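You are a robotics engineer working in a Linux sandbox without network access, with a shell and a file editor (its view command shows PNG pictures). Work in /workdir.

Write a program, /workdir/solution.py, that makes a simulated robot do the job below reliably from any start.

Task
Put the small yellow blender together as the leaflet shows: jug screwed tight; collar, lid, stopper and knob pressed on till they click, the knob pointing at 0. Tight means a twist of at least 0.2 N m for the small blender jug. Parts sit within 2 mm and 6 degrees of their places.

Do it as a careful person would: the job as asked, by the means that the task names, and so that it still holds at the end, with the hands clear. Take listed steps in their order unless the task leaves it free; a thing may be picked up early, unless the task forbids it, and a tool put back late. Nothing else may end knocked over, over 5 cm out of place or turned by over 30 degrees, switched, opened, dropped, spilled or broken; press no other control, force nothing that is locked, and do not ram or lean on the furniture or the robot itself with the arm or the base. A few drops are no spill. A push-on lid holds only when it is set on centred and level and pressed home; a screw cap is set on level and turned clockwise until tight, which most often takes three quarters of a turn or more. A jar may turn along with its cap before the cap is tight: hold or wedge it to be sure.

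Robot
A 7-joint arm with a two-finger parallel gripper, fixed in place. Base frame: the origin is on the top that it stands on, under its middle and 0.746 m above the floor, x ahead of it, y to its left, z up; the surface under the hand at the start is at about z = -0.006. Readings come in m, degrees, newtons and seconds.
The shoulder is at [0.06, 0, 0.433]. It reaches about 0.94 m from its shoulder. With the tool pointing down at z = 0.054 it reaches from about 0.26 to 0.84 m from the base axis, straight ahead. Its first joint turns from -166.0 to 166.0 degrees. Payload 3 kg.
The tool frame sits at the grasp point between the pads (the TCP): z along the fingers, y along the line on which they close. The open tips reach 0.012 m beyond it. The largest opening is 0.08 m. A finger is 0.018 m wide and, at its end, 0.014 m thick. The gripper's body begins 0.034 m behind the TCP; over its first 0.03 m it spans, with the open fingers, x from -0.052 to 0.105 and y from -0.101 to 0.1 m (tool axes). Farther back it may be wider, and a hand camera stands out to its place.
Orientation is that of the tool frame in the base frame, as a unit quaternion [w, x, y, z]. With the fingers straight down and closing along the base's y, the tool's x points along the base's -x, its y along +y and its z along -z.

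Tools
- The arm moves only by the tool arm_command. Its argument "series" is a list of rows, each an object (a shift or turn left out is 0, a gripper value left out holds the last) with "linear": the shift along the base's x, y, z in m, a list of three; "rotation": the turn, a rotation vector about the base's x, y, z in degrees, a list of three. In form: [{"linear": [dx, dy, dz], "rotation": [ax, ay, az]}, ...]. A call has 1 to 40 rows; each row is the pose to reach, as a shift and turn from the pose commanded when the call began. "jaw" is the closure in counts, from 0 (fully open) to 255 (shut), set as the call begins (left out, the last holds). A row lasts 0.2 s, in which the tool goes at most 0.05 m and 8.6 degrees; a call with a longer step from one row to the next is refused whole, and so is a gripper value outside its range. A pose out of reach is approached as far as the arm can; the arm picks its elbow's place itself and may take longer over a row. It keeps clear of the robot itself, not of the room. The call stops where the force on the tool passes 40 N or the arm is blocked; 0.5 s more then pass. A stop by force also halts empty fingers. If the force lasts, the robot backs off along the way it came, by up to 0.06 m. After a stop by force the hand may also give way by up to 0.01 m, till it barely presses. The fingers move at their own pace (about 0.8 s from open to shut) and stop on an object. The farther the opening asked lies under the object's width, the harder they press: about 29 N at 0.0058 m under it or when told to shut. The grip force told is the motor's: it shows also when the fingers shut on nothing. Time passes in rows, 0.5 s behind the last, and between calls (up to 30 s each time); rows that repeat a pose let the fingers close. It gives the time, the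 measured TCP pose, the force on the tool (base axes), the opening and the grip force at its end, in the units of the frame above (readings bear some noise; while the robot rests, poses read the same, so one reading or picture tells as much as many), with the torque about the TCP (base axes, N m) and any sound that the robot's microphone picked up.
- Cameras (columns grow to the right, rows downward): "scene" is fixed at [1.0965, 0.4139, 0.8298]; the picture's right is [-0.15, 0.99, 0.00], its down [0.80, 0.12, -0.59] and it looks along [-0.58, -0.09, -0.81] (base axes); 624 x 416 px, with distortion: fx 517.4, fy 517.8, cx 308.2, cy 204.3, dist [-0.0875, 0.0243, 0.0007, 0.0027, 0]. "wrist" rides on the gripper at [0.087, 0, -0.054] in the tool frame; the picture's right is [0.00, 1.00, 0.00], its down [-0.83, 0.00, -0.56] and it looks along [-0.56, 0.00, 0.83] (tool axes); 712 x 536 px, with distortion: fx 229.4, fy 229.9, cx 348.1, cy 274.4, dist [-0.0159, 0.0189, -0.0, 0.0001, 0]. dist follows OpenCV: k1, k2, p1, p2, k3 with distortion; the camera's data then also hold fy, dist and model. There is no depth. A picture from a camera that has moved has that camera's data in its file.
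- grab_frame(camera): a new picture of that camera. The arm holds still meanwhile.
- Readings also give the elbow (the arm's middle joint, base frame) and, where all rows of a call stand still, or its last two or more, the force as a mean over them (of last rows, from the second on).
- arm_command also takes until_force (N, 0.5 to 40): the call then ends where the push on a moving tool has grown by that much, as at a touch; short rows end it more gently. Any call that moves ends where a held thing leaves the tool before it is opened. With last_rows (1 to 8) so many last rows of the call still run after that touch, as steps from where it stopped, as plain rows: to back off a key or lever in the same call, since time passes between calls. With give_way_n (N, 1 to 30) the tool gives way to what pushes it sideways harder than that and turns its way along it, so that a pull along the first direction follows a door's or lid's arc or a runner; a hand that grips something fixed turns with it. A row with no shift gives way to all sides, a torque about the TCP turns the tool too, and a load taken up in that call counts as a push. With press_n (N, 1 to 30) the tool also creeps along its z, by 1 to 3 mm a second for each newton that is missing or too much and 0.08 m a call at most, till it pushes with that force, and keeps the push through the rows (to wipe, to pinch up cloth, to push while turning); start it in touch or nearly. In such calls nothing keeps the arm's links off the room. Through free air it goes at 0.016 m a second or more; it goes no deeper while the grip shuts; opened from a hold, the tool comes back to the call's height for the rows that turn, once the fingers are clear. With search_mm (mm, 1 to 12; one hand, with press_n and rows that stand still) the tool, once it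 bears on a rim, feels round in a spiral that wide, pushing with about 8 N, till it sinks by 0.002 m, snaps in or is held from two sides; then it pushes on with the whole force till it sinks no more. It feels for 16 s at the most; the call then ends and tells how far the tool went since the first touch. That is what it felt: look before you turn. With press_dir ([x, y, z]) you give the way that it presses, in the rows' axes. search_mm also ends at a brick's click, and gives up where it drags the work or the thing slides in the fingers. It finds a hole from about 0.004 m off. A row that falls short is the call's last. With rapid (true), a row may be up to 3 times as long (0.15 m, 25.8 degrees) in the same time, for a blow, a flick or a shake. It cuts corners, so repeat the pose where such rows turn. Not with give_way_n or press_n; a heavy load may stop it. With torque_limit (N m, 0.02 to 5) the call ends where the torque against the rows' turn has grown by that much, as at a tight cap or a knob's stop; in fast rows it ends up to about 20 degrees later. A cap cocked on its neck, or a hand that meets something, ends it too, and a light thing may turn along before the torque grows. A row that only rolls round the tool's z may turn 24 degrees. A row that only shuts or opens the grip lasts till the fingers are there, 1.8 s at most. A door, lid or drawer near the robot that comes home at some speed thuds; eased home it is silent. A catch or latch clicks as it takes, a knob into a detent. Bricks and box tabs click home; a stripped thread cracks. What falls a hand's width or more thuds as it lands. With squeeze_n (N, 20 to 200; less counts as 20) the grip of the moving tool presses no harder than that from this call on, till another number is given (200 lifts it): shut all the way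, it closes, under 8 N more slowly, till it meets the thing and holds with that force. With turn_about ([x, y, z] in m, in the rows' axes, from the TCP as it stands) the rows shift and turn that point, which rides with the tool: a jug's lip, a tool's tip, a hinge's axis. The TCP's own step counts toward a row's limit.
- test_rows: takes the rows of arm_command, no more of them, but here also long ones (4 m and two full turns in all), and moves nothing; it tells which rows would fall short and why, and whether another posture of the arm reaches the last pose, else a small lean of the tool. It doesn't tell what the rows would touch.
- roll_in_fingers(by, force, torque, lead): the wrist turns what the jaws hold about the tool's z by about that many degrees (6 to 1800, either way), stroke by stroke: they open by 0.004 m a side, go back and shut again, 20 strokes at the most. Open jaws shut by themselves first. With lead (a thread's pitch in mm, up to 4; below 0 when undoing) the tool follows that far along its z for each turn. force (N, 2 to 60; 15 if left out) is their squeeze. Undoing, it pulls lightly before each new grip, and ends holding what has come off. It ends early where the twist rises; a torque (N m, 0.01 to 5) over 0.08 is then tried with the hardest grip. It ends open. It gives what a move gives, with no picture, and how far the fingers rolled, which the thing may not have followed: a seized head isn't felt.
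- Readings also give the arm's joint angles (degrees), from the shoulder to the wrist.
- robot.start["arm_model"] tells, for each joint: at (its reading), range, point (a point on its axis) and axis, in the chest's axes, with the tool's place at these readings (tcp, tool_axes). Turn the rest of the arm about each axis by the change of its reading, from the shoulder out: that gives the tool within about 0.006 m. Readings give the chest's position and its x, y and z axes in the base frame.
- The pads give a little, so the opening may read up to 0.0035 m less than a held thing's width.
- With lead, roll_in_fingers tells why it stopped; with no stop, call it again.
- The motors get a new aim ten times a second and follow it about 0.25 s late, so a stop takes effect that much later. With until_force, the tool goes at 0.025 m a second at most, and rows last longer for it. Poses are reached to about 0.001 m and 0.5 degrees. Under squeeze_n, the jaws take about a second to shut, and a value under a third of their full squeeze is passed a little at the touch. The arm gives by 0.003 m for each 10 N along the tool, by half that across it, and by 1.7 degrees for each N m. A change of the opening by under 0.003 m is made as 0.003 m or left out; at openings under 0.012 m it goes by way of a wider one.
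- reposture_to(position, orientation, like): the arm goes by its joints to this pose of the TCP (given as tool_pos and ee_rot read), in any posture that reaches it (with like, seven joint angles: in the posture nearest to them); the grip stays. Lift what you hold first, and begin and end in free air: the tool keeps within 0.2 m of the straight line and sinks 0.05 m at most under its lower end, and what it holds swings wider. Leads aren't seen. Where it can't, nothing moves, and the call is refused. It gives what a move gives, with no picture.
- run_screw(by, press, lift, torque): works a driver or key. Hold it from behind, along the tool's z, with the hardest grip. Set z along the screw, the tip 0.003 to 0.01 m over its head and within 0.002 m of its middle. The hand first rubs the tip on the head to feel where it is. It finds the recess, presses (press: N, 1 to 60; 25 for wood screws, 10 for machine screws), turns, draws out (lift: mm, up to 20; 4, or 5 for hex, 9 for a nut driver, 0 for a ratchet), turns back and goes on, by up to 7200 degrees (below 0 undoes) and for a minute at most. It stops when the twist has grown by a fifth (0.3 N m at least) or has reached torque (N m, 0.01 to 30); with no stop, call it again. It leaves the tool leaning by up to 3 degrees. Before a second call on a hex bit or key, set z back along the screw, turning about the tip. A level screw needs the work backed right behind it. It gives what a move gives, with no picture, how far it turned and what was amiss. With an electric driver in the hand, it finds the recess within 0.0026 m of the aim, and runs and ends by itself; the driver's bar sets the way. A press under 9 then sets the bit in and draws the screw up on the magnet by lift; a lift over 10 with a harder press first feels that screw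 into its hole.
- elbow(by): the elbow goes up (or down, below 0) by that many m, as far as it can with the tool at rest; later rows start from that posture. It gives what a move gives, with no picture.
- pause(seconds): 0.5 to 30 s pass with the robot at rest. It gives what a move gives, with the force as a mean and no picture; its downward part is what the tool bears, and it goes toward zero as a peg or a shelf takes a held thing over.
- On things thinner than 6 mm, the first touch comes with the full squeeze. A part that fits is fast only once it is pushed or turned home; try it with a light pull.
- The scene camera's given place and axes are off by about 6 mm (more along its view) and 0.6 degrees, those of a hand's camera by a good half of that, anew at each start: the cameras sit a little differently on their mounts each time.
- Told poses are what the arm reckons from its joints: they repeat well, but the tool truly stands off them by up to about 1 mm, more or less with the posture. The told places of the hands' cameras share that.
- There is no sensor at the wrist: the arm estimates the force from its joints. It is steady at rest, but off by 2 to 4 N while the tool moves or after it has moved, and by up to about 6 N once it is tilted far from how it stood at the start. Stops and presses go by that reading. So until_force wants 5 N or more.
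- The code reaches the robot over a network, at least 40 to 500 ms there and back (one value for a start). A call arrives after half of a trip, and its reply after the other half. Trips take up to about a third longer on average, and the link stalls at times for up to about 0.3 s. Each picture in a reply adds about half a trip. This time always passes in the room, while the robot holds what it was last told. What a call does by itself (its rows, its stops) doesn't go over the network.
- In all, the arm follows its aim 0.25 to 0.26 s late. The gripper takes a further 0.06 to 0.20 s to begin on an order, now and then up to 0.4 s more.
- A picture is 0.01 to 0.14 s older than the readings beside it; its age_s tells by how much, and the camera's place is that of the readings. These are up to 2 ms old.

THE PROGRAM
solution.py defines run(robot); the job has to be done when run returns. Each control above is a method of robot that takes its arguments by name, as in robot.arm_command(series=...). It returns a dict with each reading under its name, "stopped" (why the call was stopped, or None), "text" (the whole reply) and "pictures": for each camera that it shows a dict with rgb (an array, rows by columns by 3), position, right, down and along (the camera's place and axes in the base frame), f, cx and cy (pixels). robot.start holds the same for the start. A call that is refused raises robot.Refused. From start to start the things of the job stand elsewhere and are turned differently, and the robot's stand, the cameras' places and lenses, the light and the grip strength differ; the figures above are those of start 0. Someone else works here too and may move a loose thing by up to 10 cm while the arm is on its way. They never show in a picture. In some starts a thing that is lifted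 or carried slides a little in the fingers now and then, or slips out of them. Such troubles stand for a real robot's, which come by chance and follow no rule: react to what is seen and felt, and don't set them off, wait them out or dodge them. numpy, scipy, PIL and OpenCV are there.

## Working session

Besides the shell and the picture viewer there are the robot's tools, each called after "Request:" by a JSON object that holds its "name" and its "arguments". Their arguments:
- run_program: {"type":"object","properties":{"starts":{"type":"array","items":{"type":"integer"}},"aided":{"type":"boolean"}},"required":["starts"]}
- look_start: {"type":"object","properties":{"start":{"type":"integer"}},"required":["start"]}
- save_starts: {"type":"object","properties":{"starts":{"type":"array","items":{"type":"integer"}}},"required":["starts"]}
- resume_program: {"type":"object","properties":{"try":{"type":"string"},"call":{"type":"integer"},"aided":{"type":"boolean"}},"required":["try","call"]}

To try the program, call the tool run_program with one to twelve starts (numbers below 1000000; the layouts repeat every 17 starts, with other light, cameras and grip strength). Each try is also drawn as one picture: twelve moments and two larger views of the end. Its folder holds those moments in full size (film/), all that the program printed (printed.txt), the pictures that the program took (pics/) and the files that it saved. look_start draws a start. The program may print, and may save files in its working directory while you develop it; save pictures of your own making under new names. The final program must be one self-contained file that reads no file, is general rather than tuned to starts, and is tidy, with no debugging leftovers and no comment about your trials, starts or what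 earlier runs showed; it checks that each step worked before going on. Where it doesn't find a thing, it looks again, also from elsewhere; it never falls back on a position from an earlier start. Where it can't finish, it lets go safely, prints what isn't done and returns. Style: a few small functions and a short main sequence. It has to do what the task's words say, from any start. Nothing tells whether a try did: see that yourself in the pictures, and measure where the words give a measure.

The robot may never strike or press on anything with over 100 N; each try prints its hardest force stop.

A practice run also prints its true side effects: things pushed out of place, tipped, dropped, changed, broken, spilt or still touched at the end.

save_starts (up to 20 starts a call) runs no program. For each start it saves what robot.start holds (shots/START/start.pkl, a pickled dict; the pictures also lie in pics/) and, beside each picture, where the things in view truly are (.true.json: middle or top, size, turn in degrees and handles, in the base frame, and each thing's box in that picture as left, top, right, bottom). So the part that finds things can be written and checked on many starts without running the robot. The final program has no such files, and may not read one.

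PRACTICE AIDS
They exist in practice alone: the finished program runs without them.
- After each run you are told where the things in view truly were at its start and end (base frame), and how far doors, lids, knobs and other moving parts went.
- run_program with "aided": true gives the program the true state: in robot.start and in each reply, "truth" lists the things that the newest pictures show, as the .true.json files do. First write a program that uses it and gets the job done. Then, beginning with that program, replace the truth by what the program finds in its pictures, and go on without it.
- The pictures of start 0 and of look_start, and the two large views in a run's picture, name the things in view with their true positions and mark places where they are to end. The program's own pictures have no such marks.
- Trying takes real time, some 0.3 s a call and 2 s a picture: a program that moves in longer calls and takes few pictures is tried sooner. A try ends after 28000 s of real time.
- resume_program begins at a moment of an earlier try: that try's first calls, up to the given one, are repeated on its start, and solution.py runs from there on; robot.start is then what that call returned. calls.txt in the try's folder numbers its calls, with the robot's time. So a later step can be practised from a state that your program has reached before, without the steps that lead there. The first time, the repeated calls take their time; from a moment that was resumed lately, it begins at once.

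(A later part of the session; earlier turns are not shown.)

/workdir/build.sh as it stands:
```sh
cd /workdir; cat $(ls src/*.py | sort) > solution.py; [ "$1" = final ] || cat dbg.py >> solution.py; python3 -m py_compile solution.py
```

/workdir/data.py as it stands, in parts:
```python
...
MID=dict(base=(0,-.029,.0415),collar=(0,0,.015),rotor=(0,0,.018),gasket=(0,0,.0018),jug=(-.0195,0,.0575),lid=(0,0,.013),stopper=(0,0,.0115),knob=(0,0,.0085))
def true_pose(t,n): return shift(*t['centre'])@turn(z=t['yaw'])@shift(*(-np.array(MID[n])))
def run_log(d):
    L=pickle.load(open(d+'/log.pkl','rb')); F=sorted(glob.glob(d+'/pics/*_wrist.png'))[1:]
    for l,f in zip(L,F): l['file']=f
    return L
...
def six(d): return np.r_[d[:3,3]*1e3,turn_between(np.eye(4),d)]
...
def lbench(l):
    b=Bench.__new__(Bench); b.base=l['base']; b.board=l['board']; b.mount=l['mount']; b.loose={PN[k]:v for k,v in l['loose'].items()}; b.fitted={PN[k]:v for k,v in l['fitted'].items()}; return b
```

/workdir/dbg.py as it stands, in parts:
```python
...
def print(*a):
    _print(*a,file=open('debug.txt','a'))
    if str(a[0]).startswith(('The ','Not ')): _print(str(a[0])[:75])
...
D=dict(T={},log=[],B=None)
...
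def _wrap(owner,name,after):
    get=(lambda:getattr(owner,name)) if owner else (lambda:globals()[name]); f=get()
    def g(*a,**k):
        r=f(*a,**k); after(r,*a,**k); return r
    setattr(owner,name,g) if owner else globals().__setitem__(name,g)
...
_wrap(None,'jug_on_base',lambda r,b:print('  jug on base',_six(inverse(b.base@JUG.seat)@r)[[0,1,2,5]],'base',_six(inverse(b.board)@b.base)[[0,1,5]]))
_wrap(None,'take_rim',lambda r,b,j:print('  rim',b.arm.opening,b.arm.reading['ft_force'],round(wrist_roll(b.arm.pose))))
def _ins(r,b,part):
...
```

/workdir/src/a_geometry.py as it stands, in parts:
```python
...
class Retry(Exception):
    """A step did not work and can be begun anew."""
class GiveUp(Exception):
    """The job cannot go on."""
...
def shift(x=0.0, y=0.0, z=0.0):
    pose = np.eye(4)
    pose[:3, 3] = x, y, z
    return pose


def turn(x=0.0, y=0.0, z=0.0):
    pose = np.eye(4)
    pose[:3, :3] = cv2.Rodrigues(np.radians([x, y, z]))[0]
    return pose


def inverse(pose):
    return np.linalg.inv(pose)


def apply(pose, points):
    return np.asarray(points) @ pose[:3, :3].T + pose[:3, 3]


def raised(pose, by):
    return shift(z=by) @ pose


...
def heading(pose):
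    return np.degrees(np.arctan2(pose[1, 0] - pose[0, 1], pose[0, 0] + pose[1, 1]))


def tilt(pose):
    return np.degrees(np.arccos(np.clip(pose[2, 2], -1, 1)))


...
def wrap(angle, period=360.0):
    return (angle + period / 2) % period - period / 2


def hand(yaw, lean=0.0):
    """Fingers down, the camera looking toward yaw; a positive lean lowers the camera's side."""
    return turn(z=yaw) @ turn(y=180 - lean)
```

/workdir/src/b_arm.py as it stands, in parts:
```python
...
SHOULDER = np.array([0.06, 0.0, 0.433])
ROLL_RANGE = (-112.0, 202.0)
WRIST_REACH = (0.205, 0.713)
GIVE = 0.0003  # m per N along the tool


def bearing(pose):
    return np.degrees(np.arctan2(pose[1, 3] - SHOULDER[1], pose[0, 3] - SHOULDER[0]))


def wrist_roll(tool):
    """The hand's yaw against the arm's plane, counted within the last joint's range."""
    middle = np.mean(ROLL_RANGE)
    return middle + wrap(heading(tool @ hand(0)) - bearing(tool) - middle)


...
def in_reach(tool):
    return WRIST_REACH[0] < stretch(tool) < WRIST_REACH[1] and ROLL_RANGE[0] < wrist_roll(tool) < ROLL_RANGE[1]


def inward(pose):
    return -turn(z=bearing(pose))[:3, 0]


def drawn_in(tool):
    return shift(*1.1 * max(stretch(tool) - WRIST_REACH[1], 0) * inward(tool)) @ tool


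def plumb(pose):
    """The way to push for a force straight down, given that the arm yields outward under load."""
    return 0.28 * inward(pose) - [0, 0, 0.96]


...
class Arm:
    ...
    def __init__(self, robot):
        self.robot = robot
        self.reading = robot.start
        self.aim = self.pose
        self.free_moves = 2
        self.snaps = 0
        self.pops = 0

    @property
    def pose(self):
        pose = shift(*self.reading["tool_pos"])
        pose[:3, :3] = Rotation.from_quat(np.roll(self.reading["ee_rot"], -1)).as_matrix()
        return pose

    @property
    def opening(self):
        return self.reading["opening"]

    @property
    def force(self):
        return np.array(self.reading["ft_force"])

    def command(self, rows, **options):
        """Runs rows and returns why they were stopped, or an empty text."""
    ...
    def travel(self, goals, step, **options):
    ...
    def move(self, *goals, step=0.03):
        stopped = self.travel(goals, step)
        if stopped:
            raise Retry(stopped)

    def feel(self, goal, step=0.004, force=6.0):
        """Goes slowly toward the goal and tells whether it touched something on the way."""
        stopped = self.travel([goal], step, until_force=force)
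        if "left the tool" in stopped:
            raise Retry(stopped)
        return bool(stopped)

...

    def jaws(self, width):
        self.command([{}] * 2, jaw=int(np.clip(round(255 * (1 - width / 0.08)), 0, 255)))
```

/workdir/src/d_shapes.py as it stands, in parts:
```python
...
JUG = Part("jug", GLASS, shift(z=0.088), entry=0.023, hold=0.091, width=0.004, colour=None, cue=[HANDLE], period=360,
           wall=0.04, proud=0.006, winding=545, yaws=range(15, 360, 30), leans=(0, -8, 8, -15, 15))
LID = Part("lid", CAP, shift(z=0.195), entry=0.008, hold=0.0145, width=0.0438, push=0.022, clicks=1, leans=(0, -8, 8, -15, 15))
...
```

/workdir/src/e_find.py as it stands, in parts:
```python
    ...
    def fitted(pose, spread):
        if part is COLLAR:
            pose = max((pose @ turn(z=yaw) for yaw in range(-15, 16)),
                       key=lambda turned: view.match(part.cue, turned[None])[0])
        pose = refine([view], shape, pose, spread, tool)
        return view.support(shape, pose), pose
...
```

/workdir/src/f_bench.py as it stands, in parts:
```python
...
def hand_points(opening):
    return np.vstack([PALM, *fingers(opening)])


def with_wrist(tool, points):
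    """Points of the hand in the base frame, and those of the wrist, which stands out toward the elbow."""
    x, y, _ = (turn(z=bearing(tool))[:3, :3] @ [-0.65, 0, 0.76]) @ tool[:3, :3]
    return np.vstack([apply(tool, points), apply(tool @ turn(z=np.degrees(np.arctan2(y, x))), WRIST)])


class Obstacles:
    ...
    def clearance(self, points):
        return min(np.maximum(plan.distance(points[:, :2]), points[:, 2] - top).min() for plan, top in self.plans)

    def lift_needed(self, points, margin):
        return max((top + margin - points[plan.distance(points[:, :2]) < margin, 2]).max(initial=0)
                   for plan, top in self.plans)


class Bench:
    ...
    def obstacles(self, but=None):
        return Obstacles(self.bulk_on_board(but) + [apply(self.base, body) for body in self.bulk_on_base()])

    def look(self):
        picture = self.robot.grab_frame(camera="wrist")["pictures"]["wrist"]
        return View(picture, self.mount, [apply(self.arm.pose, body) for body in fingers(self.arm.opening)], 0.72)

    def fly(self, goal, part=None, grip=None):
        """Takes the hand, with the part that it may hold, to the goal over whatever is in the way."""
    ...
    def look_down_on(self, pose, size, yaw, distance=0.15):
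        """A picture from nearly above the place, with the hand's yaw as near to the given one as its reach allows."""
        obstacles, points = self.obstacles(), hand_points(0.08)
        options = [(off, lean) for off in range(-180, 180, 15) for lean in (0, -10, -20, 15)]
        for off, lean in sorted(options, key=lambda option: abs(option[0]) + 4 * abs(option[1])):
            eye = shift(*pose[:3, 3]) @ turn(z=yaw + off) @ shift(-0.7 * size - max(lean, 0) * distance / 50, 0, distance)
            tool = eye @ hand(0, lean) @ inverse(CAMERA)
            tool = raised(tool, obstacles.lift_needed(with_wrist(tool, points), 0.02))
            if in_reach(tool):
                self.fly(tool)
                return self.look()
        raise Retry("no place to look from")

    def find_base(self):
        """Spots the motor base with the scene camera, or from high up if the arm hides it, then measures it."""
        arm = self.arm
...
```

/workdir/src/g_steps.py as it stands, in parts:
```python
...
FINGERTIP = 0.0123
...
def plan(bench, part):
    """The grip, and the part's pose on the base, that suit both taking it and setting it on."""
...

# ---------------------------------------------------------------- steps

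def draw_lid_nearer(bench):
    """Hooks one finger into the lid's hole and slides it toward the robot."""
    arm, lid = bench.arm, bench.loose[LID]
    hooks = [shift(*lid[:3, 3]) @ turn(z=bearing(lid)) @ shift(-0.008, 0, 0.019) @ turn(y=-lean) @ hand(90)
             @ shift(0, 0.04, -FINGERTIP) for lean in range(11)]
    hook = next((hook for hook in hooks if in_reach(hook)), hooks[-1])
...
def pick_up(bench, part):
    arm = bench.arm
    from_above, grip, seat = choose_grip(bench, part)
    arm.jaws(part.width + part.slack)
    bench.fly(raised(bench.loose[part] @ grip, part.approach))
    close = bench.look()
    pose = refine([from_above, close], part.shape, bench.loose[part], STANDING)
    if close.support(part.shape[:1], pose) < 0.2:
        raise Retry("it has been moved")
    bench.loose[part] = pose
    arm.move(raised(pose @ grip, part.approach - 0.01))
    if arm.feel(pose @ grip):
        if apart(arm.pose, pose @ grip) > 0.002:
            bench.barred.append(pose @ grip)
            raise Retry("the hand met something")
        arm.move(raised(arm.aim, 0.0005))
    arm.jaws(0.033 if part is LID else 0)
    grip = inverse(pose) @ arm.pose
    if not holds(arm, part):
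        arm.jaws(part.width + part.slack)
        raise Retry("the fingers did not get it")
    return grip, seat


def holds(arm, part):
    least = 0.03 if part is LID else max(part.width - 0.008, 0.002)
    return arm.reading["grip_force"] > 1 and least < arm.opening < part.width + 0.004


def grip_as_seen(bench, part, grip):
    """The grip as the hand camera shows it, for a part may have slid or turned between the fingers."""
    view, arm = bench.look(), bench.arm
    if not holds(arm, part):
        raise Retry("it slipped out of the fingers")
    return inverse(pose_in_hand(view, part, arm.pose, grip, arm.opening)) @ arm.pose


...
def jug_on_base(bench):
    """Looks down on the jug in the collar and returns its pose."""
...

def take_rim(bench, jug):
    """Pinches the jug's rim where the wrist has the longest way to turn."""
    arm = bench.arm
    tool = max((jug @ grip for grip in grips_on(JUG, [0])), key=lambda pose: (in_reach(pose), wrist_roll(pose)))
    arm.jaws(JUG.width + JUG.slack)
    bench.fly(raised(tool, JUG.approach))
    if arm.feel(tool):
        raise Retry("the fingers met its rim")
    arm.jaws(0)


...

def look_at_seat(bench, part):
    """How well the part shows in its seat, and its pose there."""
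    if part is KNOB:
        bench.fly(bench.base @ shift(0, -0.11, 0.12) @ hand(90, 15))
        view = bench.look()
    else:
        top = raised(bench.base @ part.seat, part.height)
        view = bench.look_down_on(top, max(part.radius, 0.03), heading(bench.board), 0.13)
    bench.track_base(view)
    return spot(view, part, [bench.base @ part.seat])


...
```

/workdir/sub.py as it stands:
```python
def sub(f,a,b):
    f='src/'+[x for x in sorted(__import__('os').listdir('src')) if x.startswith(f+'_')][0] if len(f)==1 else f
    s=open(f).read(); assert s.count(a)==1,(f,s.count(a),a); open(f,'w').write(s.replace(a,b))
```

```bash
cd /workdir && cat > ed.py <<'E'
from sub import sub
s=open('src/g_steps.py').read()
a=s.index('def take_rim'); b=s.index('def look_at_seat')
s=s[:a]+'''def spread_in_jug(bench, jug):
    """Spreads the fingers in the jug's mouth, with the wrist wound up, and bears down to keep the collar on."""
    arm = bench.arm
    tool = shift(*apply(jug, [0, 0, JUG.height])) @ hand(bearing(jug) + ROLL_RANGE[1] - 3)
    arm.jaws(0.036)
    bench.fly(raised(tool, 0.03))
    if arm.feel(tool):
        raise Retry("the fingers met its rim")
    arm.jaws(0.058, rows=5)
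    arm.move(shift(*7 * GIVE * plumb(tool)) @ tool, step=0.001)


def turn_jug(bench):
    """One clockwise stroke, in small steps near the thread's end. Tells whether the jug got tight."""
    arm, end = bench.arm, max(JUG.winding, bench.wound) + 30
    while bench.wound < end and (roll := wrist_roll(arm.pose)) > ROLL_RANGE[0] + 8:
        angle = np.clip(JUG.winding - 20 - bench.wound, 2, roll - ROLL_RANGE[0] - 5)
        arm.travel([raised(arm.aim, -LEAD * angle / 360) @ turn(z=angle)], 0.01, **{"torque_limit": 0.5} if angle > 2 else {})
        bench.wound += roll - wrist_roll(arm.pose)
        if arm.reading["torque"][2] > TIGHT:
            return True
    return False


def screw_tight(bench):
    """Screws the jug down until the twist is high enough or the motor base turns along."""
    arm = bench.arm
    jug = jug_on_base(bench)
    for _ in range(6):
        base = bench.base
        spread_in_jug(bench, jug)
        tight = turn_jug(bench)
        arm.jaws(0.036)
        arm.move(raised(arm.aim, 0.03), step=0.01)
        bench.fitted[JUG] = JUG.seat @ turn(z=JUG.winding - bench.wound)
        jug = jug_on_base(bench)
        if tight or wrap(heading(base) - heading(bench.base)) > 3:
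            return
    raise GiveUp("the jug does not get tight")


'''+s[b:]
s=s.replace('''# ---------------------------------------------------------------- steps

''','''# ---------------------------------------------------------------- steps

LEAD = 0.004   # of the jug's thread
TIGHT = 0.5    # N m as read, which leaves room for the reading's error


''')
open('src/g_steps.py','w').write(s)
sub('b','''    def jaws(self, width):
        self.command([{}] * 2,''','''    def jaws(self, width, rows=2):
        self.command([{}] * rows,''')
sub('g','''    arm.jaws(0.033 if part is LID else 0)
''','''    for width in (0.033, 0.0295) if part is LID else [0]:
        arm.jaws(width)
        if arm.reading["grip_force"] > 3.5:
            break
''')
sub('g','least = 0.03 if','least = 0.028 if')
sub('g','arm.pose, grip, arm.opening))','arm.pose, grip, arm.held_width))')
sub('b','''    @property
    def force(self):''','''    @property
    def held_width(self):
        return self.opening + min(PAD_GIVE * self.reading["grip_force"], 0.0017)

    @property
    def force(self):''')
sub('b','GIVE = 0.0003  # m per N along the tool','GIVE = 0.0003       # m per N along the tool\nPAD_GIVE = 0.00008  # m per N of grip force')
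sub('f','''            if in_reach(tool):
                self.fly(tool)
                return self.look()
        raise Retry("no place to look from")''','''            if in_reach(tool):
                break
        else:
            tool = drawn_in(shift(*pose[:3, 3]) @ shift(z=0.2) @ hand(bearing(pose)))
            tool = raised(tool, obstacles.lift_needed(with_wrist(tool, points), 0.02))
        self.fly(tool)
        return self.look()''')
sub('dbg.py',"_wrap(None,'take_rim',lambda r,b,j:print('  rim',b.arm.opening,b.arm.reading['ft_force'],round(wrist_roll(b.arm.pose))))","""_wrap(None,'spread_in_jug',lambda r,b,j:(D.update(tw=[]),print('  rim',b.arm.opening,b.arm.reading['ft_force'],round(wrist_roll(b.arm.pose)))))
_wrap(Arm,'travel',lambda r,a,*x,**k:D.setdefault('tw',[]).append(a.reading['torque'][2]))
_wrap(None,'turn_jug',lambda r,b:print('   stroke',round(b.wound),np.array(D['tw']),b.arm.force))""")
E
python3 ed.py && bash build.sh
```

```text
(no output)
```

Request:
{"name": "run_program", "arguments": {"starts": [11,9,6,20,21,22,29,30], "aided": true}}

```text
start 11: the program ran to its end; ended at 242 s after 120 calls; force stops 0; side effects: none; picture: runs/037_start11/film.png
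truly, at the start (base frame, m): yellow motor base middle [0.532, 0.242, 0.043], turned 29.0 degrees; steel rotor middle [0.354, 0.048, 0.021], turned 29.0 degrees; rubber gasket middle [0.339, 0.177, 0.01], turned 29.0 degrees; screw collar middle [0.441, 0.097, 0.017], turned 41.0 degrees; small blender jug middle [0.668, 0.349, 0.059], turned 49.0 degrees; small jug lid middle [0.807, 0.406, 0.015], turned 29.0 degrees; white stopper middle [0.797, 0.281, 0.013], turned 29.0 degrees; speed knob middle [0.71, 0.232, 0.01], turned 79.0 degrees; blue drying board middle [0.543, 0.223, 0.001], turned 29.0 degrees
truly, at the end (base frame, m): yellow motor base middle [0.532, 0.242, 0.043], turned 29.0 degrees; steel rotor middle [0.518, 0.267, 0.094], turned 30.0 degrees; rubber gasket middle [0.518, 0.266, 0.088], turned 30.0 degrees; screw collar middle [0.518, 0.267, 0.089], turned 30.0 degrees; small blender jug middle [0.674, 0.255, 0.037], turned 31.0 degrees; small jug lid middle [0.807, 0.406, 0.015], turned 29.0 degrees; white stopper middle [0.797, 0.281, 0.013], turned 29.0 degrees; speed knob middle [0.713, 0.229, 0.01], turned 79.0 degrees; blue drying board middle [0.543, 0.223, 0.001], turned 29.0 degrees; small blender leaflet middle [0.382, 0.466, 0.124], turned 32.0 degrees
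Not done: jug, lid, stopper, knob (the jug is not to be seen)
catches 1 pops 0

start 9: the program ran to its end; ended at 559 s after 242 calls; force stops 0; side effects: none; picture: runs/037_start9/film.png
truly, at the start (base frame, m): yellow motor base middle [0.416, 0.386, 0.05], turned 53.0 degrees; steel rotor middle [0.329, 0.138, 0.028], turned 53.0 degrees; rubber gasket middle [0.264, 0.251, 0.018], turned 53.0 degrees; screw collar middle [0.39, 0.218, 0.024], turned 65.0 degrees; small blender jug middle [0.499, 0.538, 0.066], turned 73.0 degrees; small jug lid middle [0.604, 0.646, 0.022], turned 53.0 degrees; white stopper middle [0.644, 0.527, 0.02], turned 53.0 degrees; speed knob middle [0.584, 0.447, 0.017], turned 103.0 degrees; small blender leaflet middle [0.215, 0.583, 0.132], turned 57.0 degrees
truly, at the end (base frame, m): yellow motor base middle [0.416, 0.385, 0.05], turned 51.0 degrees; steel rotor middle [0.393, 0.403, 0.101], turned 49.0 degrees; rubber gasket middle [0.395, 0.402, 0.095], turned 50.0 degrees; screw collar middle [0.394, 0.403, 0.096], turned 48.0 degrees; small blender jug middle [0.382, 0.386, 0.154], turned 56.0 degrees; small jug lid middle [0.394, 0.403, 0.217], turned 32.0 degrees; white stopper middle [0.394, 0.403, 0.233], turned 37.0 degrees; speed knob middle [0.463, 0.347, 0.058], turned 50.0 degrees; blue drying board middle [0.433, 0.373, 0.008], turned 53.0 degrees; small blender leaflet middle [0.215, 0.583, 0.132], turned 57.0 degrees
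The lid: it has been moved
catches 4 pops 2

start 6: the program ran to its end; ended at 449 s after 237 calls; force stops 0; side effects: none; picture: runs/037_start6/film.png
truly, at the start (base frame, m): yellow motor base middle [0.53, 0.189, 0.045], turned 30.0 degrees; steel rotor middle [0.354, -0.007, 0.023], turned 30.0 degrees; rubber gasket middle [0.337, 0.122, 0.013], turned 30.0 degrees; screw collar middle [0.441, 0.043, 0.019], turned 42.0 degrees; small blender jug middle [0.664, 0.298, 0.061], turned 50.0 degrees; small jug lid middle [0.802, 0.357, 0.017], turned 30.0 degrees; white stopper middle [0.794, 0.232, 0.015], turned 30.0 degrees; speed knob middle [0.708, 0.181, 0.012], turned 80.0 degrees; blue drying board middle [0.54, 0.171, 0.003], turned 30.0 degrees; small blender leaflet middle [0.395, 0.418, 0.126], turned 26.0 degrees
truly, at the end (base frame, m): yellow motor base middle [0.529, 0.189, 0.045], turned 30.0 degrees; steel rotor middle [0.515, 0.214, 0.096], turned 22.0 degrees; rubber gasket middle [0.515, 0.213, 0.09], turned 30.0 degrees; screw collar middle [0.515, 0.214, 0.091], turned 28.0 degrees; small blender jug middle [0.497, 0.203, 0.149], turned 33.0 degrees; small jug lid middle [0.515, 0.214, 0.212], turned 30.0 degrees; white stopper middle [0.515, 0.214, 0.228], turned 32.0 degrees; speed knob middle [0.559, 0.137, 0.053], turned 30.0 degrees; blue drying board middle [0.54, 0.171, 0.003], turned 30.0 degrees; small blender leaflet middle [0.395, 0.418, 0.126], turned 26.0 degrees
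The rotor: stopped in row 14: the held thing left the tool; the commanded p
catches 4 pops 1

start 20: the program ran to its end; ended at 496 s after 242 calls; force stops 0; side effects: none; picture: runs/037_start20/film.png
truly, at the start (base frame, m): yellow motor base middle [0.478, 0.31, 0.043], turned 40.0 degrees; steel rotor middle [0.339, 0.087, 0.02], turned 40.0 degrees; rubber gasket middle [0.3, 0.211, 0.01], turned 40.0 degrees; screw collar middle [0.415, 0.151, 0.016], turned 52.0 degrees; small blender jug middle [0.591, 0.441, 0.059], turned 60.0 degrees; small jug lid middle [0.717, 0.523, 0.014], turned 40.0 degrees; white stopper middle [0.731, 0.398, 0.013], turned 40.0 degrees; speed knob middle [0.654, 0.333, 0.01], turned 90.0 degrees; small blender leaflet middle [0.264, 0.499, 0.124], turned 35.0 degrees; blue drying board middle [0.491, 0.294, 0.001], turned 40.0 degrees
truly, at the end (base frame, m): yellow motor base middle [0.477, 0.309, 0.043], turned 39.0 degrees; steel rotor middle [0.458, 0.332, 0.093], turned 38.0 degrees; rubber gasket middle [0.459, 0.331, 0.087], turned 38.0 degrees; screw collar middle [0.459, 0.332, 0.088], turned 38.0 degrees; small blender jug middle [0.443, 0.318, 0.147], turned 41.0 degrees; small jug lid middle [0.459, 0.332, 0.209], turned 43.0 degrees; white stopper middle [0.459, 0.332, 0.225], turned 27.0 degrees; speed knob middle [0.515, 0.263, 0.05], turned 39.0 degrees; blue drying board middle [0.491, 0.294, 0.001], turned 40.0 degrees; small blender leaflet middle [0.264, 0.499, 0.124], turned 35.0 degrees
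The collar: stopped in row 4: the held thing left the tool; the commanded p
catches 4 pops 2

start 21: the program ran to its end; ended at 287 s after 141 calls; force stops 0; side effects: none; picture: runs/037_start21/film.png
truly, at the start (base frame, m): yellow motor base middle [0.46, 0.324, 0.042], turned 42.0 degrees; steel rotor middle [0.33, 0.095, 0.019], turned 42.0 degrees; rubber gasket middle [0.286, 0.218, 0.009], turned 42.0 degrees; screw collar middle [0.404, 0.163, 0.015], turned 54.0 degrees; small blender jug middle [0.567, 0.459, 0.058], turned 62.0 degrees; small jug lid middle [0.69, 0.547, 0.013], turned 42.0 degrees; white stopper middle [0.709, 0.422, 0.012], turned 42.0 degrees; speed knob middle [0.635, 0.354, 0.009], turned 92.0 degrees; small blender leaflet middle [0.178, 0.491, 0.123], turned 25.0 degrees; blue drying board middle [0.474, 0.308, 0.0], turned 42.0 degrees
truly, at the end (base frame, m): yellow motor base middle [0.459, 0.324, 0.042], turned 42.0 degrees; steel rotor middle [0.33, 0.095, 0.019], turned 42.0 degrees; rubber gasket middle [0.286, 0.218, 0.009], turned 42.0 degrees; screw collar middle [0.44, 0.346, 0.087], turned 43.0 degrees; small blender jug middle [0.585, 0.416, 0.058], turned 64.0 degrees; small jug lid middle [0.69, 0.547, 0.013], turned 42.0 degrees; white stopper middle [0.709, 0.422, 0.012], turned 42.0 degrees; speed knob middle [0.635, 0.354, 0.009], turned 92.0 degrees; blue drying board middle [0.474, 0.308, 0.0], turned 42.0 degrees; small blender leaflet middle [0.178, 0.491, 0.123], turned 25.0 degrees
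The collar: it did not click
The collar: it did not click
The collar: it did not click
The collar: it did not click
The collar: it did not click
The collar: it did not click
Not done: collar, rotor, gasket, jug, lid, stopper, knob (the collar would 
catches 1 pops 0

start 22: the program ran to its end; ended at 447 s after 228 calls; force stops 0; side effects: none; picture: runs/037_start22/film.png
truly, at the start (base frame, m): yellow motor base middle [0.436, 0.35, 0.043], turned 46.0 degrees; steel rotor middle [0.32, 0.114, 0.02], turned 46.0 degrees; rubber gasket middle [0.269, 0.234, 0.01], turned 46.0 degrees; screw collar middle [0.39, 0.186, 0.016], turned 58.0 degrees; small blender jug middle [0.535, 0.492, 0.059], turned 66.0 degrees; small jug lid middle [0.652, 0.587, 0.014], turned 46.0 degrees; white stopper middle [0.678, 0.463, 0.013], turned 46.0 degrees; speed knob middle [0.609, 0.392, 0.01], turned 96.0 degrees; blue drying board middle [0.451, 0.336, 0.001], turned 46.0 degrees; small blender leaflet middle [0.207, 0.547, 0.124], turned 59.0 degrees
truly, at the end (base frame, m): yellow motor base middle [0.435, 0.35, 0.043], turned 45.0 degrees; steel rotor middle [0.414, 0.371, 0.093], turned 44.0 degrees; rubber gasket middle [0.415, 0.37, 0.087], turned 39.0 degrees; screw collar middle [0.415, 0.37, 0.088], turned 43.0 degrees; small blender jug middle [0.4, 0.355, 0.146], turned 46.0 degrees; small jug lid middle [0.415, 0.37, 0.209], turned 45.0 degrees; white stopper middle [0.415, 0.37, 0.225], turned 31.0 degrees; speed knob middle [0.478, 0.307, 0.05], turned 45.0 degrees; blue drying board middle [0.451, 0.336, 0.001], turned 46.0 degrees
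catches 4 pops 1

start 29: the program ran to its end; ended at 842 s after 380 calls; force stops 0; side effects: none; picture: runs/037_start29/film.png
truly, at the start (base frame, m): yellow motor base middle [0.42, 0.381, 0.05], turned 50.0 degrees; steel rotor middle [0.321, 0.137, 0.028], turned 50.0 degrees; rubber gasket middle [0.261, 0.253, 0.017], turned 50.0 degrees; screw collar middle [0.385, 0.214, 0.024], turned 62.0 degrees; small blender jug middle [0.509, 0.529, 0.066], turned 70.0 degrees; small jug lid middle [0.619, 0.631, 0.022], turned 50.0 degrees; white stopper middle [0.654, 0.51, 0.02], turned 50.0 degrees; speed knob middle [0.59, 0.434, 0.017], turned 100.0 degrees; blue drying board middle [0.436, 0.367, 0.008], turned 50.0 degrees
truly, at the end (base frame, m): yellow motor base middle [0.419, 0.381, 0.05], turned 50.0 degrees; steel rotor middle [0.396, 0.4, 0.101], turned 49.0 degrees; rubber gasket middle [0.397, 0.399, 0.094], turned 49.0 degrees; screw collar middle [0.397, 0.4, 0.096], turned 48.0 degrees; small blender jug middle [0.385, 0.383, 0.154], turned 54.0 degrees; small jug lid middle [0.397, 0.4, 0.217], turned 50.0 degrees; white stopper middle [0.546, 0.285, 0.02], turned 32.0 degrees; speed knob middle [0.59, 0.434, 0.017], turned 100.0 degrees; blue drying board middle [0.436, 0.367, 0.008], turned 50.0 degrees
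The jug: stopped in row 16: the held thing left the tool; the commanded pos
The lid: the fingers did not get it
The lid: the fingers did not get it
The stopper: stopped in row 21: the held thing left the tool; the commanded
The stopper: it did not go into its seat
The stopper: it did not go into its seat
The stopper: it did not go into its seat
The stopper: it did not go into its seat
The stopper: it did not go into its seat
Not done: stopper, knob (the stopper would not go on)
catches 2 pops 1

start 30: the program ran to its end; ended at 488 s after 245 calls; force stops 0; side effects: none; picture: runs/037_start30/film.png
truly, at the start (base frame, m): yellow motor base middle [0.362, 0.429, 0.046], turned 59.0 degrees; steel rotor middle [0.303, 0.173, 0.023], turned 59.0 degrees; rubber gasket middle [0.226, 0.278, 0.013], turned 59.0 degrees; screw collar middle [0.355, 0.259, 0.019], turned 71.0 degrees; small blender jug middle [0.427, 0.59, 0.062], turned 79.0 degrees; small jug lid middle [0.519, 0.708, 0.017], turned 59.0 degrees; white stopper middle [0.573, 0.594, 0.016], turned 59.0 degrees; speed knob middle [0.522, 0.509, 0.013], turned 109.0 degrees; small blender leaflet middle [0.087, 0.581, 0.127], turned 59.0 degrees; blue drying board middle [0.38, 0.419, 0.004], turned 59.0 degrees
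truly, at the end (base frame, m): yellow motor base middle [0.362, 0.429, 0.046], turned 59.0 degrees; steel rotor middle [0.337, 0.445, 0.096], turned 58.0 degrees; rubber gasket middle [0.338, 0.444, 0.09], turned 58.0 degrees; screw collar middle [0.337, 0.444, 0.091], turned 58.0 degrees; small blender jug middle [0.328, 0.426, 0.15], turned 62.0 degrees; small jug lid middle [0.337, 0.444, 0.212], turned 60.0 degrees; white stopper middle [0.337, 0.444, 0.228], turned 43.0 degrees; speed knob middle [0.414, 0.398, 0.053], turned 58.0 degrees; blue drying board middle [0.38, 0.419, 0.004], turned 59.0 degrees
catches 3 pops 3
```

```bash
cd /workdir && tail -5 runs/037_start11/debug.txt | cut -c1-150; echo; head -8 runs/037_start21/debug.txt | cut -c1-150; echo; sed -n '/JUG/,$p' runs/037_start30/debug.txt | cut -c1-150 | grep -vE "in hand|inspect"; for s in 9 6 20 22 29; do echo == $s; grep -E "heard|stroke|rim|^\[" runs/037_start$s/debug.txt | sed -E 's/ +/ /g; s/ yaw.*//; s/heard//; s/\[[0-9]+ #[0-9]+\]//' | tr -d "'" | tr '\n' ';' ; echo; done
```

```text
[172 #22] GASKET yaw 0 lean 0 open 0.0062 F 33 dz 0.2
  in hand [ 0.07 -0.8   0.36] [ 0. -0.  0.] 0.0062 0.99 0.98 TRUE [ 0.3 -0.9  0.5] 0
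  touch h 122.3 short 4.4 [ 0.06 -0.13]
  inspect 0.71 [-0.18 -0.55 -2.09] base [0.1  0.03 0.  ] TRUE [-0.6 -1.2  0.7  1. ] 0
Not done: jug, lid, stopper, knob (the jug is not to be seen)

[89 #12] COLLAR yaw 4 lean 0 open 0.0580 F 34 dz 0.7
  in hand [-0.08 -0.18 -0.26] [ 0.   -0.    0.74] 0.058 0.64 0.63 TRUE [-1.5 -0.1  1.4] 0
  touch h 105.7 short 3.9 [-0.35 -0.33]
  in hand [-0.02 -0.13 -0.23] [ 0.   -0.    0.77] 0.0578 0.62 0.64 TRUE [-1.2 -0.5  1.1] 0
  touch h 106.3 short 4.5 [-0.42 -0.22]
    heard snap t 113.6 rows 5 ['press_n', 'search_mm']
  press 8 {'search_mm': 3} h 97.8 [ 0.4 -0.1 -3.5] it sank and bears again, or is held from t
  touch h 114.3 short 4.1 [0.48 0.73]

[208 #26] JUG yaw 6 lean 2 open 0.0042 F 30 dz 0.2
  touch h 202.2 short 5.0 [-0.25 -0.6 ]
  jug on base [   0.      0.      6.16 -177.11] base [-0.14  0.11 -0.04]
  rim 0.0515 [-0.2, 0.1, 6.3] 199
    heard pop t 253.2 rows 22 ['torque_limit']
   stroke 306 [0.] [ 2.5 -0.1  6.3]
    heard snap t 259.0 rows 2 ['jaw']
  jug on base [   0.      0.      2.59 -118.22] base [-0.39 -0.23 -0.26]
  rim 0.0507 [-1.0, 6.1, 1.7] 199
    heard pop t 290.9 rows 8 ['torque_limit']
   stroke 543 [-0.1  -0.01  0.06  0.1   0.1   0.16  0.25  0.25  0.28  0.21  0.63] [0.9 4.1 3.5]
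    heard snap t 302.2 rows 2 ['jaw']
  jug on base [ 0.   -0.    0.06  3.25] base [-0.24 -0.2  -0.28]
    heard pop t 336.5 rows 23 ['until_force']
[351 #35] LID yaw 2 lean 0 open 0.0330 F 7 dz 0.5
  touch h 225.4 short 5.0 [0.82 0.34]
  touch h 235.4 short 6.0 [1.05 1.79]
  press 7  h 235.2 [0.9 0.6 6.6] 
  press 11  h 235.0 [ 0.2  0.7 10.9] 
    heard snap t 380.4 rows 5 ['press_n']
  press 15  h 232.9 [-0.3  0.6 17.3] 
   proud -0.4 1 [-0.7  1.   2.6] [-1.5  0.4  8. ]
[399 #39] STOPPER yaw 16 lean 8 open 0.0356 F 30 dz 0.1
  touch h 236.2 short 3.6 [0.12 0.07]
  touch h 248.3 short 3.8 [0.63 0.83]
  press 7  h 248.2 [1.1 0.3 5.9] 
  press 11  h 248.1 [2.2 0.1 9.7] 
  press 15  h 248.0 [-0.3  1.8 14.6] 
    heard snap t 431.6 rows 5 ['press_n']
  press 20  h 246.8 [-0.1  2.9 20.7] 
   proud -1.6 2 [-1.1  0.9  2.6] [-1.   2.2  9.3]
[455 #44] KNOB yaw 140 lean 22 open 0.0270 F 30 dz -0.2
  touch h 60.3 short 3.8 [-0.09  0.5 ]
  press 7  h 60.2 [1.6 2.5 8.1] 
  press 11  h 60.1 [ 0.5  3.  10.9] 
  press 15  h 60.0 [ 0.   2.1 15. ] 
    heard snap t 475.8 rows 5 ['press_n']
  press 20  h 59.2 [-1.   3.2 22.3] 
== 9
 COLLAR;  snap t 135.6 rows 5 [press_n]; ROTOR; GASKET; JUG;  pop t 254.5 rows 15 [until_force];  snap t 255.9 rows 2 [jaw]; rim 0.051 [-1.2, -3.1, 5.3] 199;  pop t 284.9 rows 22 [torque_limit]; stroke 306 [0.14] [ 0.2 -2.4 5.6];  snap t 291.4 rows 2 [jaw]; rim 0.051 [-0.1, 0.7, 2.6] 199; stroke 543 [0.3 0.43 0.42 0.42 0.42 0.44 0.44 0.47 0.25 0.46 0.81] [ 1.2 -0.3 1.6]; LID;  snap t 433.5 rows 5 [press_n]; STOPPER;  snap t 492.8 rows 5 [press_n]; KNOB;  snap t 544.6 rows 5 [press_n];
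== 6
 COLLAR;  snap t 84.2 rows 5 [press_n]; ROTOR; ROTOR; GASKET; JUG; rim 0.0508 [2.0, 1.0, 3.3] 199;  pop t 232.1 rows 19 [torque_limit]; stroke 306 [-0.2] [0.3 0.2 3.9];  snap t 233.8 rows 2 [jaw]; rim 0.0508 [-0.8, -0.7, 3.9] 199; stroke 542 [0. 0.14 0.1 0.1 0.05 0.22 0.14 0.2 0.17 0.61] [-0.3 -2.8 3.7]; LID;  snap t 347.7 rows 5 [press_n]; STOPPER;  snap t 396.1 rows 5 [press_n]; KNOB;  snap t 437.4 rows 5 [press_n];
== 20
 COLLAR; COLLAR;  snap t 113.4 rows 5 [press_n]; ROTOR; GASKET; JUG;  pop t 221.0 rows 15 [until_force];  snap t 222.3 rows 2 [jaw]; rim 0.0509 [-3.1, -0.8, 4.0] 199;  pop t 249.4 rows 22 [torque_limit]; stroke 306 [0.01] [-1.1 0.8 3.6];  snap t 255.4 rows 2 [jaw]; rim 0.0514 [-0.8, 1.0, 3.9] 199; stroke 543 [0.28 0.14 0.19 0.34 0.35 0.29 0.32 0.34 0.38 0.28 0.88] [-1.4 -1.4 3.6]; LID;  snap t 383.0 rows 5 [press_n]; STOPPER;  snap t 436.8 rows 5 [press_n]; KNOB;  snap t 482.8 rows 5 [press_n];
== 22
 COLLAR;  snap t 85.0 rows 5 [press_n]; ROTOR; GASKET; JUG; rim 0.0509 [-1.0, -0.4, 6.7] 199;  pop t 214.9 rows 22 [torque_limit]; stroke 306 [-0.11] [ 1.6 -0.7 4.6];  snap t 220.7 rows 2 [jaw]; rim 0.0517 [2.4, 0.5, 5.2] 199; stroke 544 [0.04 0.07 0.1 0.17 0.25 0.22 0.27 0.27 0.41 0.4 0.57] [1.1 1.2 6.1]; LID;  snap t 339.9 rows 5 [press_n]; STOPPER;  snap t 391.3 rows 5 [press_n]; KNOB;  snap t 434.7 rows 5 [press_n];
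== 29
 COLLAR;  snap t 100.5 rows 5 [press_n]; ROTOR; GASKET; JUG; JUG;  pop t 269.6 rows 5 [jaw]; rim 0.0515 [-2.2, -0.5, 5.5] 199; stroke 305 [-0.13] [0.7 0.2 3.3];  snap t 282.9 rows 2 [jaw]; rim 0.051 [0.7, 2.1, 4.4] 199; stroke 543 [0.07 0.13 0.1 0.09 0.13 0.18 0.17 0.24 0.28 0.26 0.72] [-1.4 -0.5 4.8]; LID;  snap t 459.0 rows 5 [press_n]; STOPPER;  thud t 488.0 rows 31 []; STOPPER; STOPPER; STOPPER; STOPPER; STOPPER;
```

View /workdir/runs/037_start11/film.png

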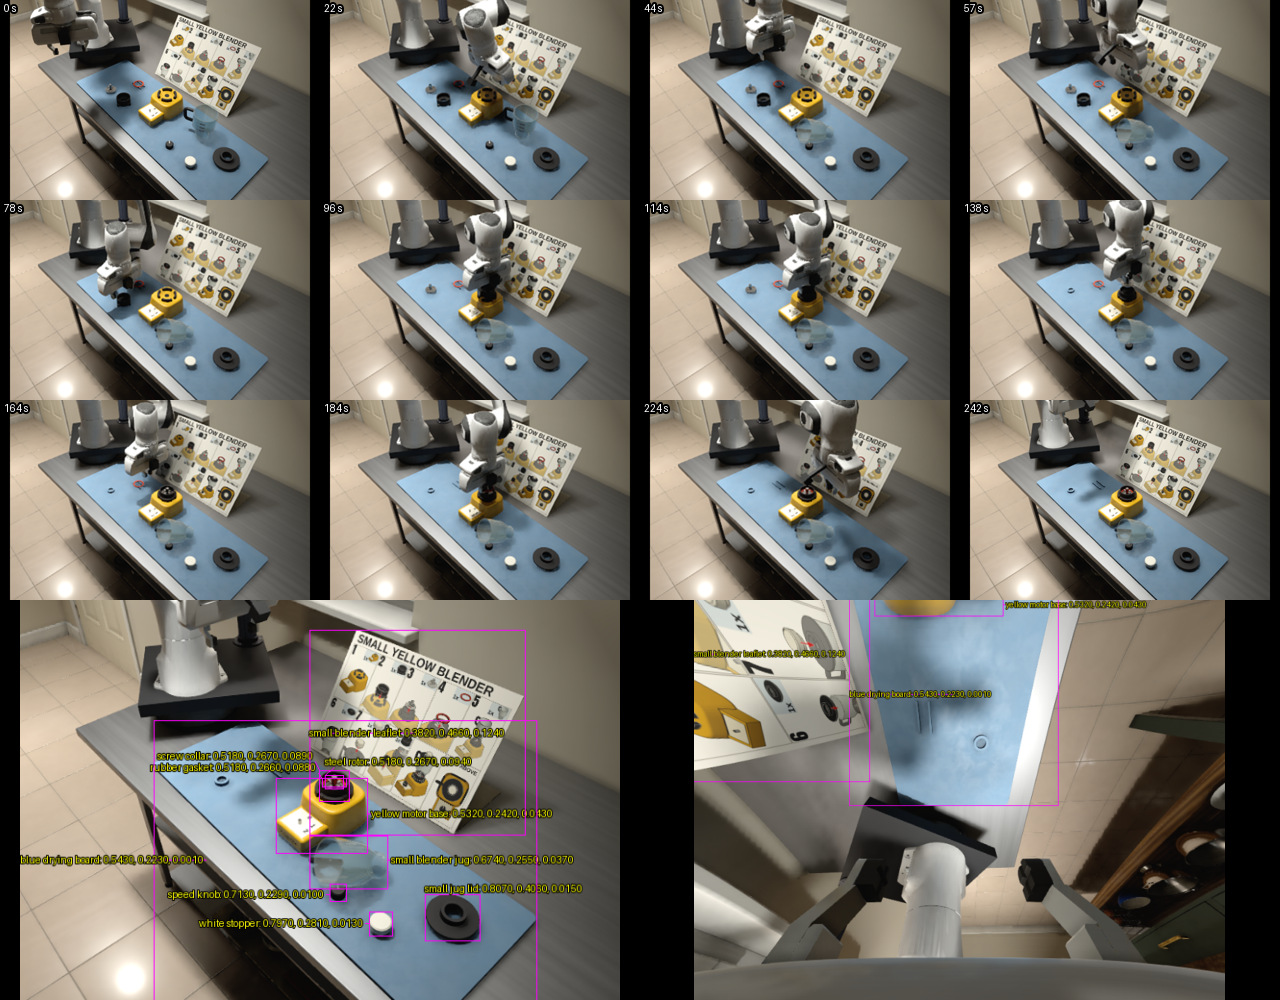

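```bash
cd /workdir && cat > t18.py <<'E'
from data import *
for d in ('runs/037_start11','runs/037_start21'):
  L=run_log(d)
  for i,l in enumerate(L[:8]):
    t=l['truth'].get('jug'); print(i,l['tag'],t and (t['centre'],t['yaw'],t['tilt']),l['tool'][:3,3],round(heading(l['tool']@hand(0))))
L=run_log('runs/037_start29')
for i,l in enumerate(L):
    if l['part']=='stopper' and l['tag']=='locate': t=l['truth']['stopper']; print(i,t['centre'],t['tilt'])
L=run_log('runs/037_start30')
for i in (32,33,34,35,36): l=L[i]; print(i,l['tag'],l['part'],six(inverse(l['board'])@l['tool']@hand(0)),l['truth']['lid']['centre'],l['truth']['collar']['centre'])
E
python3 t18.py; head -20 runs/037_start11/calls.txt | tr '\n' ';'; ls runs/037_start11/film runs/037_start30/film | tr '\n' ' '
```

```text
0 measure_base ([0.668, 0.349, 0.059], 49.0, 0) [0.57 0.25 0.25] 30
1 measure_base ([0.668, 0.349, 0.059], 49.0, 0) [0.44 0.22 0.19] -150
2 measure_base ([0.668, 0.349, 0.059], 49.0, 0) [0.52 0.27 0.15] -150
3 measure_base ([0.668, 0.349, 0.059], 49.0, 0) [0.5  0.29 0.15] 120
4 measure_base ([0.668, 0.349, 0.059], 49.0, 0) [0.54 0.24 0.15] -50
5 measure_base ([0.668, 0.349, 0.059], 49.0, 0) [0.58 0.3  0.16] 30
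6 survey ([0.674, 0.256, 0.037], 31.0, 63) [0.73 0.33 0.23] 30
7 survey ([0.674, 0.256, 0.037], 31.0, 63) [0.42 0.15 0.23] 30
0 measure_base ([0.567, 0.459, 0.058], 62.0, 0) [0.5  0.33 0.25] 42
1 measure_base ([0.567, 0.459, 0.058], 62.0, 0) [0.37 0.28 0.19] -138
2 measure_base ([0.567, 0.459, 0.058], 62.0, 0) [0.44 0.34 0.15] -138
3 measure_base ([0.567, 0.459, 0.058], 62.0, 0) [0.42 0.37 0.15] 132
4 measure_base ([0.567, 0.459, 0.058], 62.0, 0) [0.46 0.32 0.15] -38
5 measure_base ([0.584, 0.416, 0.058], 64.0, 0) [0.49 0.39 0.16] 42
6 survey ([0.584, 0.416, 0.058], 64.0, 0) [0.63 0.45 0.23] 42
7 survey ([0.584, 0.416, 0.058], 64.0, 0) [0.37 0.21 0.23] 42
41 [0.654, 0.51, 0.02] 0
43 [0.546, 0.283, 0.02] 180
46 [0.546, 0.283, 0.02] 180
49 [0.546, 0.283, 0.02] 180
54 [0.547, 0.283, 0.02] 180
57 [0.547, 0.283, 0.02] 180
62 [0.547, 0.283, 0.02] 180
67 [0.546, 0.283, 0.02] 180
72 [0.547, 0.284, 0.02] 180
32 locate lid [ 266.67  -34.7   122.33   -0.08   -0.14 -165.07] [0.519, 0.708, 0.017] [0.337, 0.444, 0.091]
33 draw_lid_nearer lid [270.95 -17.91  60.33  -6.34  -6.31  87.83] [0.519, 0.708, 0.017] [0.337, 0.444, 0.091]
34 locate lid [261.52 -17.15 146.33  -0.   -14.92   0.01] [0.475, 0.641, 0.017] [0.338, 0.444, 0.093]
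35 pick_up lid [239.28 -16.61  68.13  -0.26   0.01   1.19] [0.475, 0.641, 0.017] [0.338, 0.444, 0.093]
36 grip_as_seen lid [  0.15   0.14 255.53   0.2   -0.11  -0.4 ] [0.338, 0.444, 0.245] [0.338, 0.444, 0.093]
1 1.2 s arm_command;2 1.2 s grab_frame;3 5.8 s arm_command;4 5.9 s grab_frame;5 13.6 s arm_command;6 15.0 s arm_command;7 15.1 s grab_frame;8 17.3 s arm_command;9 17.4 s grab_frame;10 22.1 s arm_command;11 22.3 s grab_frame;12 27.9 s arm_command;13 29.1 s arm_command;14 29.2 s grab_frame;15 32.7 s arm_command;16 32.8 s grab_frame;17 36.6 s arm_command;18 36.7 s grab_frame;19 44.3 s arm_command;20 44.4 s grab_frame;runs/037_start11/film: 00_0s.png 01_22s.png 02_44s.png 03_57s.png 04_78s.png 05_96s.png 06_114s.png 07_138s.png 08_164s.png 09_184s.png 10_224s.png 11_242s.png  runs/037_start30/film: 00_0s.png 01_27s.png 02_56s.png 03_84s.png 04_109s.png 05_138s.png 06_169s.png 07_216s.png 08_276s.png 09_344s.png 10_430s.png 11_488s.png 
```

```bash
cd /workdir && cat > t18.py <<'E'
from data import *
import glob
for d in sorted(glob.glob('runs/0[23]*')):
  try: L=run_log(d)
  except Exception: continue
  for l in L:
    if l['tag']=='draw_lid_nearer' and 'board' in l:
        b=lbench(l); lid=b.loose[LID]; ob=b.obstacles(but=LID); pts=hand_points(.08)
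        def hook(by,lean): return shift(*lid[:3, 3]) @ turn(z=bearing(lid)) @ shift(-0.008-by, 0, 0.019) @ turn(y=-lean) @ hand(90) @ shift(0, 0.04, -FINGERTIP)
        ml=lambda by:next((k for k in range(11) if in_reach(hook(by,k))),10)
        print(d[5:],'r %.3f'%np.hypot(*(lid[:2,3]-SHOULDER[:2])),'lean',ml(0),'as run',[round(1e3*ob.clearance(with_wrist(hook(by,ml(0)),pts))) for by in(0,.04,.06,.085)],'least lean',[round(1e3*ob.clearance(with_wrist(hook(by,ml(by)),pts))) for by in(0,.04,.06,.085)],end=' ')
        o=[]
        for by in (0.01,.02,.03,.04,.05,.06,.07,.08):
            b.loose[LID]=shift(*by*inward(lid))@lid; c=plan(b,LID); o.append(c and round(tilt(c[0]@hand(0))))
        print(o); break
E
python3 t18.py
```

```text
020_start0 r 0.833 lean 4 as run [26, 26, 26, 2] least lean [26, 42, 39, 14] Traceback (most recent call last):
  File "/workdir/t18.py", line 14, in <module>
    b.loose[LID]=shift(*by*inward(lid))@lid; c=plan(b,LID); o.append(c and round(tilt(c[0]@hand(0))))
                                               ~~~~^^^^^^^
  File "src/g_steps.py", line 39, in plan
    taking = strain(bench, bench.loose[part] @ grip, points, obstacles, part.approach, yaw)
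  File "src/g_steps.py", line 27, in strain
    failed = sum(apart(tool, other) < 0.02 and angle_between(tool, other) < 40 for other in bench.barred)
                                                                                            ^^^^^^^^^^^^
AttributeError: 'Bench' object has no attribute 'barred'
```

```bash
cd /workdir && sed -i 's/b=Bench.__new__(Bench);/b=Bench.__new__(Bench); b.barred=[];/' data.py && python3 t18.py
```

```text
020_start0 r 0.833 lean 4 as run [26, 26, 26, 2] least lean [26, 42, 39, 14] [None, 15, 15, 8, 8, 0, 0, 0]
020_start1 r 0.835 lean 4 as run [27, 27, 23, -2] least lean [27, 42, 35, 10] [None, 15, 15, 8, 8, 8, 0, 0]
020_start2 r 0.845 lean 8 as run [9, 9, 9, -10] least lean [9, 39, 37, 13] [None, None, 15, 15, 8, 8, 8, 0]
020_start3 r 0.839 lean 6 as run [18, 18, 18, -4] least lean [18, 42, 38, 13] [None, None, 15, 15, 8, 8, 0, 0]
020_start4 r 0.835 lean 4 as run [26, 26, 26, 3] least lean [26, 42, 40, 15] [None, 15, 15, 8, 8, 8, 0, 0]
020_start5 r 0.833 lean 3 as run [30, 30, 30, 6] least lean [30, 42, 39, 15] [None, 15, 15, 8, 8, 0, 0, 0]
020_start6 r 0.823 lean 1 as run [39, 39, 36, 11] least lean [39, 39, 38, 14] [15, 15, 8, 8, 0, 0, 0, 0]
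020_start7 r 0.825 lean 1 as run [37, 33, 30, 13] least lean [37, 33, 32, 15] [15, 15, 8, 8, 8, 0, 0, 0]
032_start10 r 0.845 lean 8 as run [9, 8, 8, -9] least lean [9, 42, 39, 14] [None, None, 15, 15, 8, 8, 8, 0]
032_start11 r 0.850 lean 10 as run [4, -1, -1, -12] least lean [4, 42, 40, 15] [None, None, None, 15, 15, 8, 8, 0]
032_start2 r 0.845 lean 8 as run [9, 9, 9, -13] least lean [9, 39, 34, 10] [None, None, 15, None, 8, 8, 8, 0]
032_start4 r 0.835 lean 4 as run [26, 26, 25, 0] least lean [26, 42, 37, 12] [None, 15, 15, 8, 8, 8, 0, 0]
032_start6 r 0.823 lean 1 as run [39, 39, 35, 11] least lean [39, 39, 37, 14] [15, 15, 8, 8, 0, 0, 0, 0]
032_start7 r 0.825 lean 1 as run [37, 33, 30, 13] least lean [37, 33, 32, 16] [15, 15, 8, 8, 8, 0, 0, 0]
032_start8 r 0.842 lean 7 as run [13, 13, 13, -5] least lean [13, 42, 40, 15] [None, None, 15, 15, 8, 8, 0, 0]
032_start9 r 0.843 lean 7 as run [13, 13, 13, -6] least lean [13, 42, 40, 15] [None, None, 15, 15, 8, 8, 0, 0]
037_start20 r 0.840 lean 6 as run [18, 18, 18, -3] least lean [18, 42, 40, 15] [None, None, 15, 15, 8, 8, 0, 0]
037_start22 r 0.833 lean 4 as run [26, 26, 26, 3] least lean [26, 42, 40, 15] [None, 15, 15, 8, 8, 8, 0, 0]
037_start29 r 0.843 lean 7 as run [13, 13, 13, -5] least lean [13, 42, 40, 15] [None, None, 15, 15, 8, 8, 0, 0]
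037_start30 r 0.844 lean 8 as run [10, 9, 9, -8] least lean [10, 42, 40, 15] [None, None, 15, 15, 8, 8, 8, 0]
037_start6 r 0.823 lean 0 as run [42, 39, 37, 15] least lean [42, 39, 37, 15] [15, 15, 8, 8, 0, 0, 0, 0]
037_start9 r 0.844 lean 7 as run [13, 13, 13, -5] least lean [13, 42, 40, 15] [None, None, 15, 15, 8, 8, 0, 0]
```

```bash
cd /workdir && cat > moved.py <<'E'
from data import *
import glob
n=0
for d in sorted(glob.glob('runs/'+sys.argv[1])):
  try: L=run_log(d); L[0]['board'],L[0]['part']
  except Exception: continue
  first={}; done=set(); n+=1
  for i,l in enumerate(L):
    for k,t in l['truth'].items():
        if k in done or k not in MID: continue
        c=np.array(t['centre']); first.setdefault(k,c)
        if np.linalg.norm(c-first[k])>.012:
            B=true_pose(L[3]['truth']['base'],'base'); done.add(k)
            print(d[5:],k,'#%d'%i,l['tag'],l['part'],'by',((c-first[k])@B[:3,:3]*1e3).round(),'r %.3f'%np.hypot(c[0]-.06,c[1]),'tilt',t['tilt'],'hand dist',[round(1e3*np.linalg.norm(m['tool'][:3,3]-first[k])) for m in L[i-1:i+1]])
    if l['tag'] in('pick_up','draw_lid_nearer'): done.add(l['part'])
print(n)
E
python3 moved.py '0[123]*'
```

```text
017_start1 collar #9 pick_up collar by [26. 85.  0.] r 0.393 tilt 0 hand dist [126, 57]
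020_start3 collar #12 pick_up collar by [45. 83.  0.] r 0.415 tilt 0 hand dist [124, 57]
020_start7 lid #31 draw_lid_nearer lid by [35. 57.  0.] r 0.856 tilt 0 hand dist [123, 72]
032_start10 lid #30 draw_lid_nearer lid by [51. 53.  0.] r 0.896 tilt 0 hand dist [123, 69]
032_start9 lid #29 draw_lid_nearer lid by [ 13. -52.   0.] r 0.862 tilt 0 hand dist [122, 69]
037_start11 jug #6 survey knob by [-40. -84. -22.] r 0.665 tilt 63 hand dist [146, 181]
037_start21 jug #5 measure_base None by [-16. -43.   0.] r 0.669 tilt 0 hand dist [195, 147]
037_start30 jug #5 measure_base None by [-13. -59.   0.] r 0.685 tilt 0 hand dist [196, 147]
037_start9 lid #32 draw_lid_nearer lid by [-64.  14.   0.] r 0.780 tilt 0 hand dist [123, 70]
34
```

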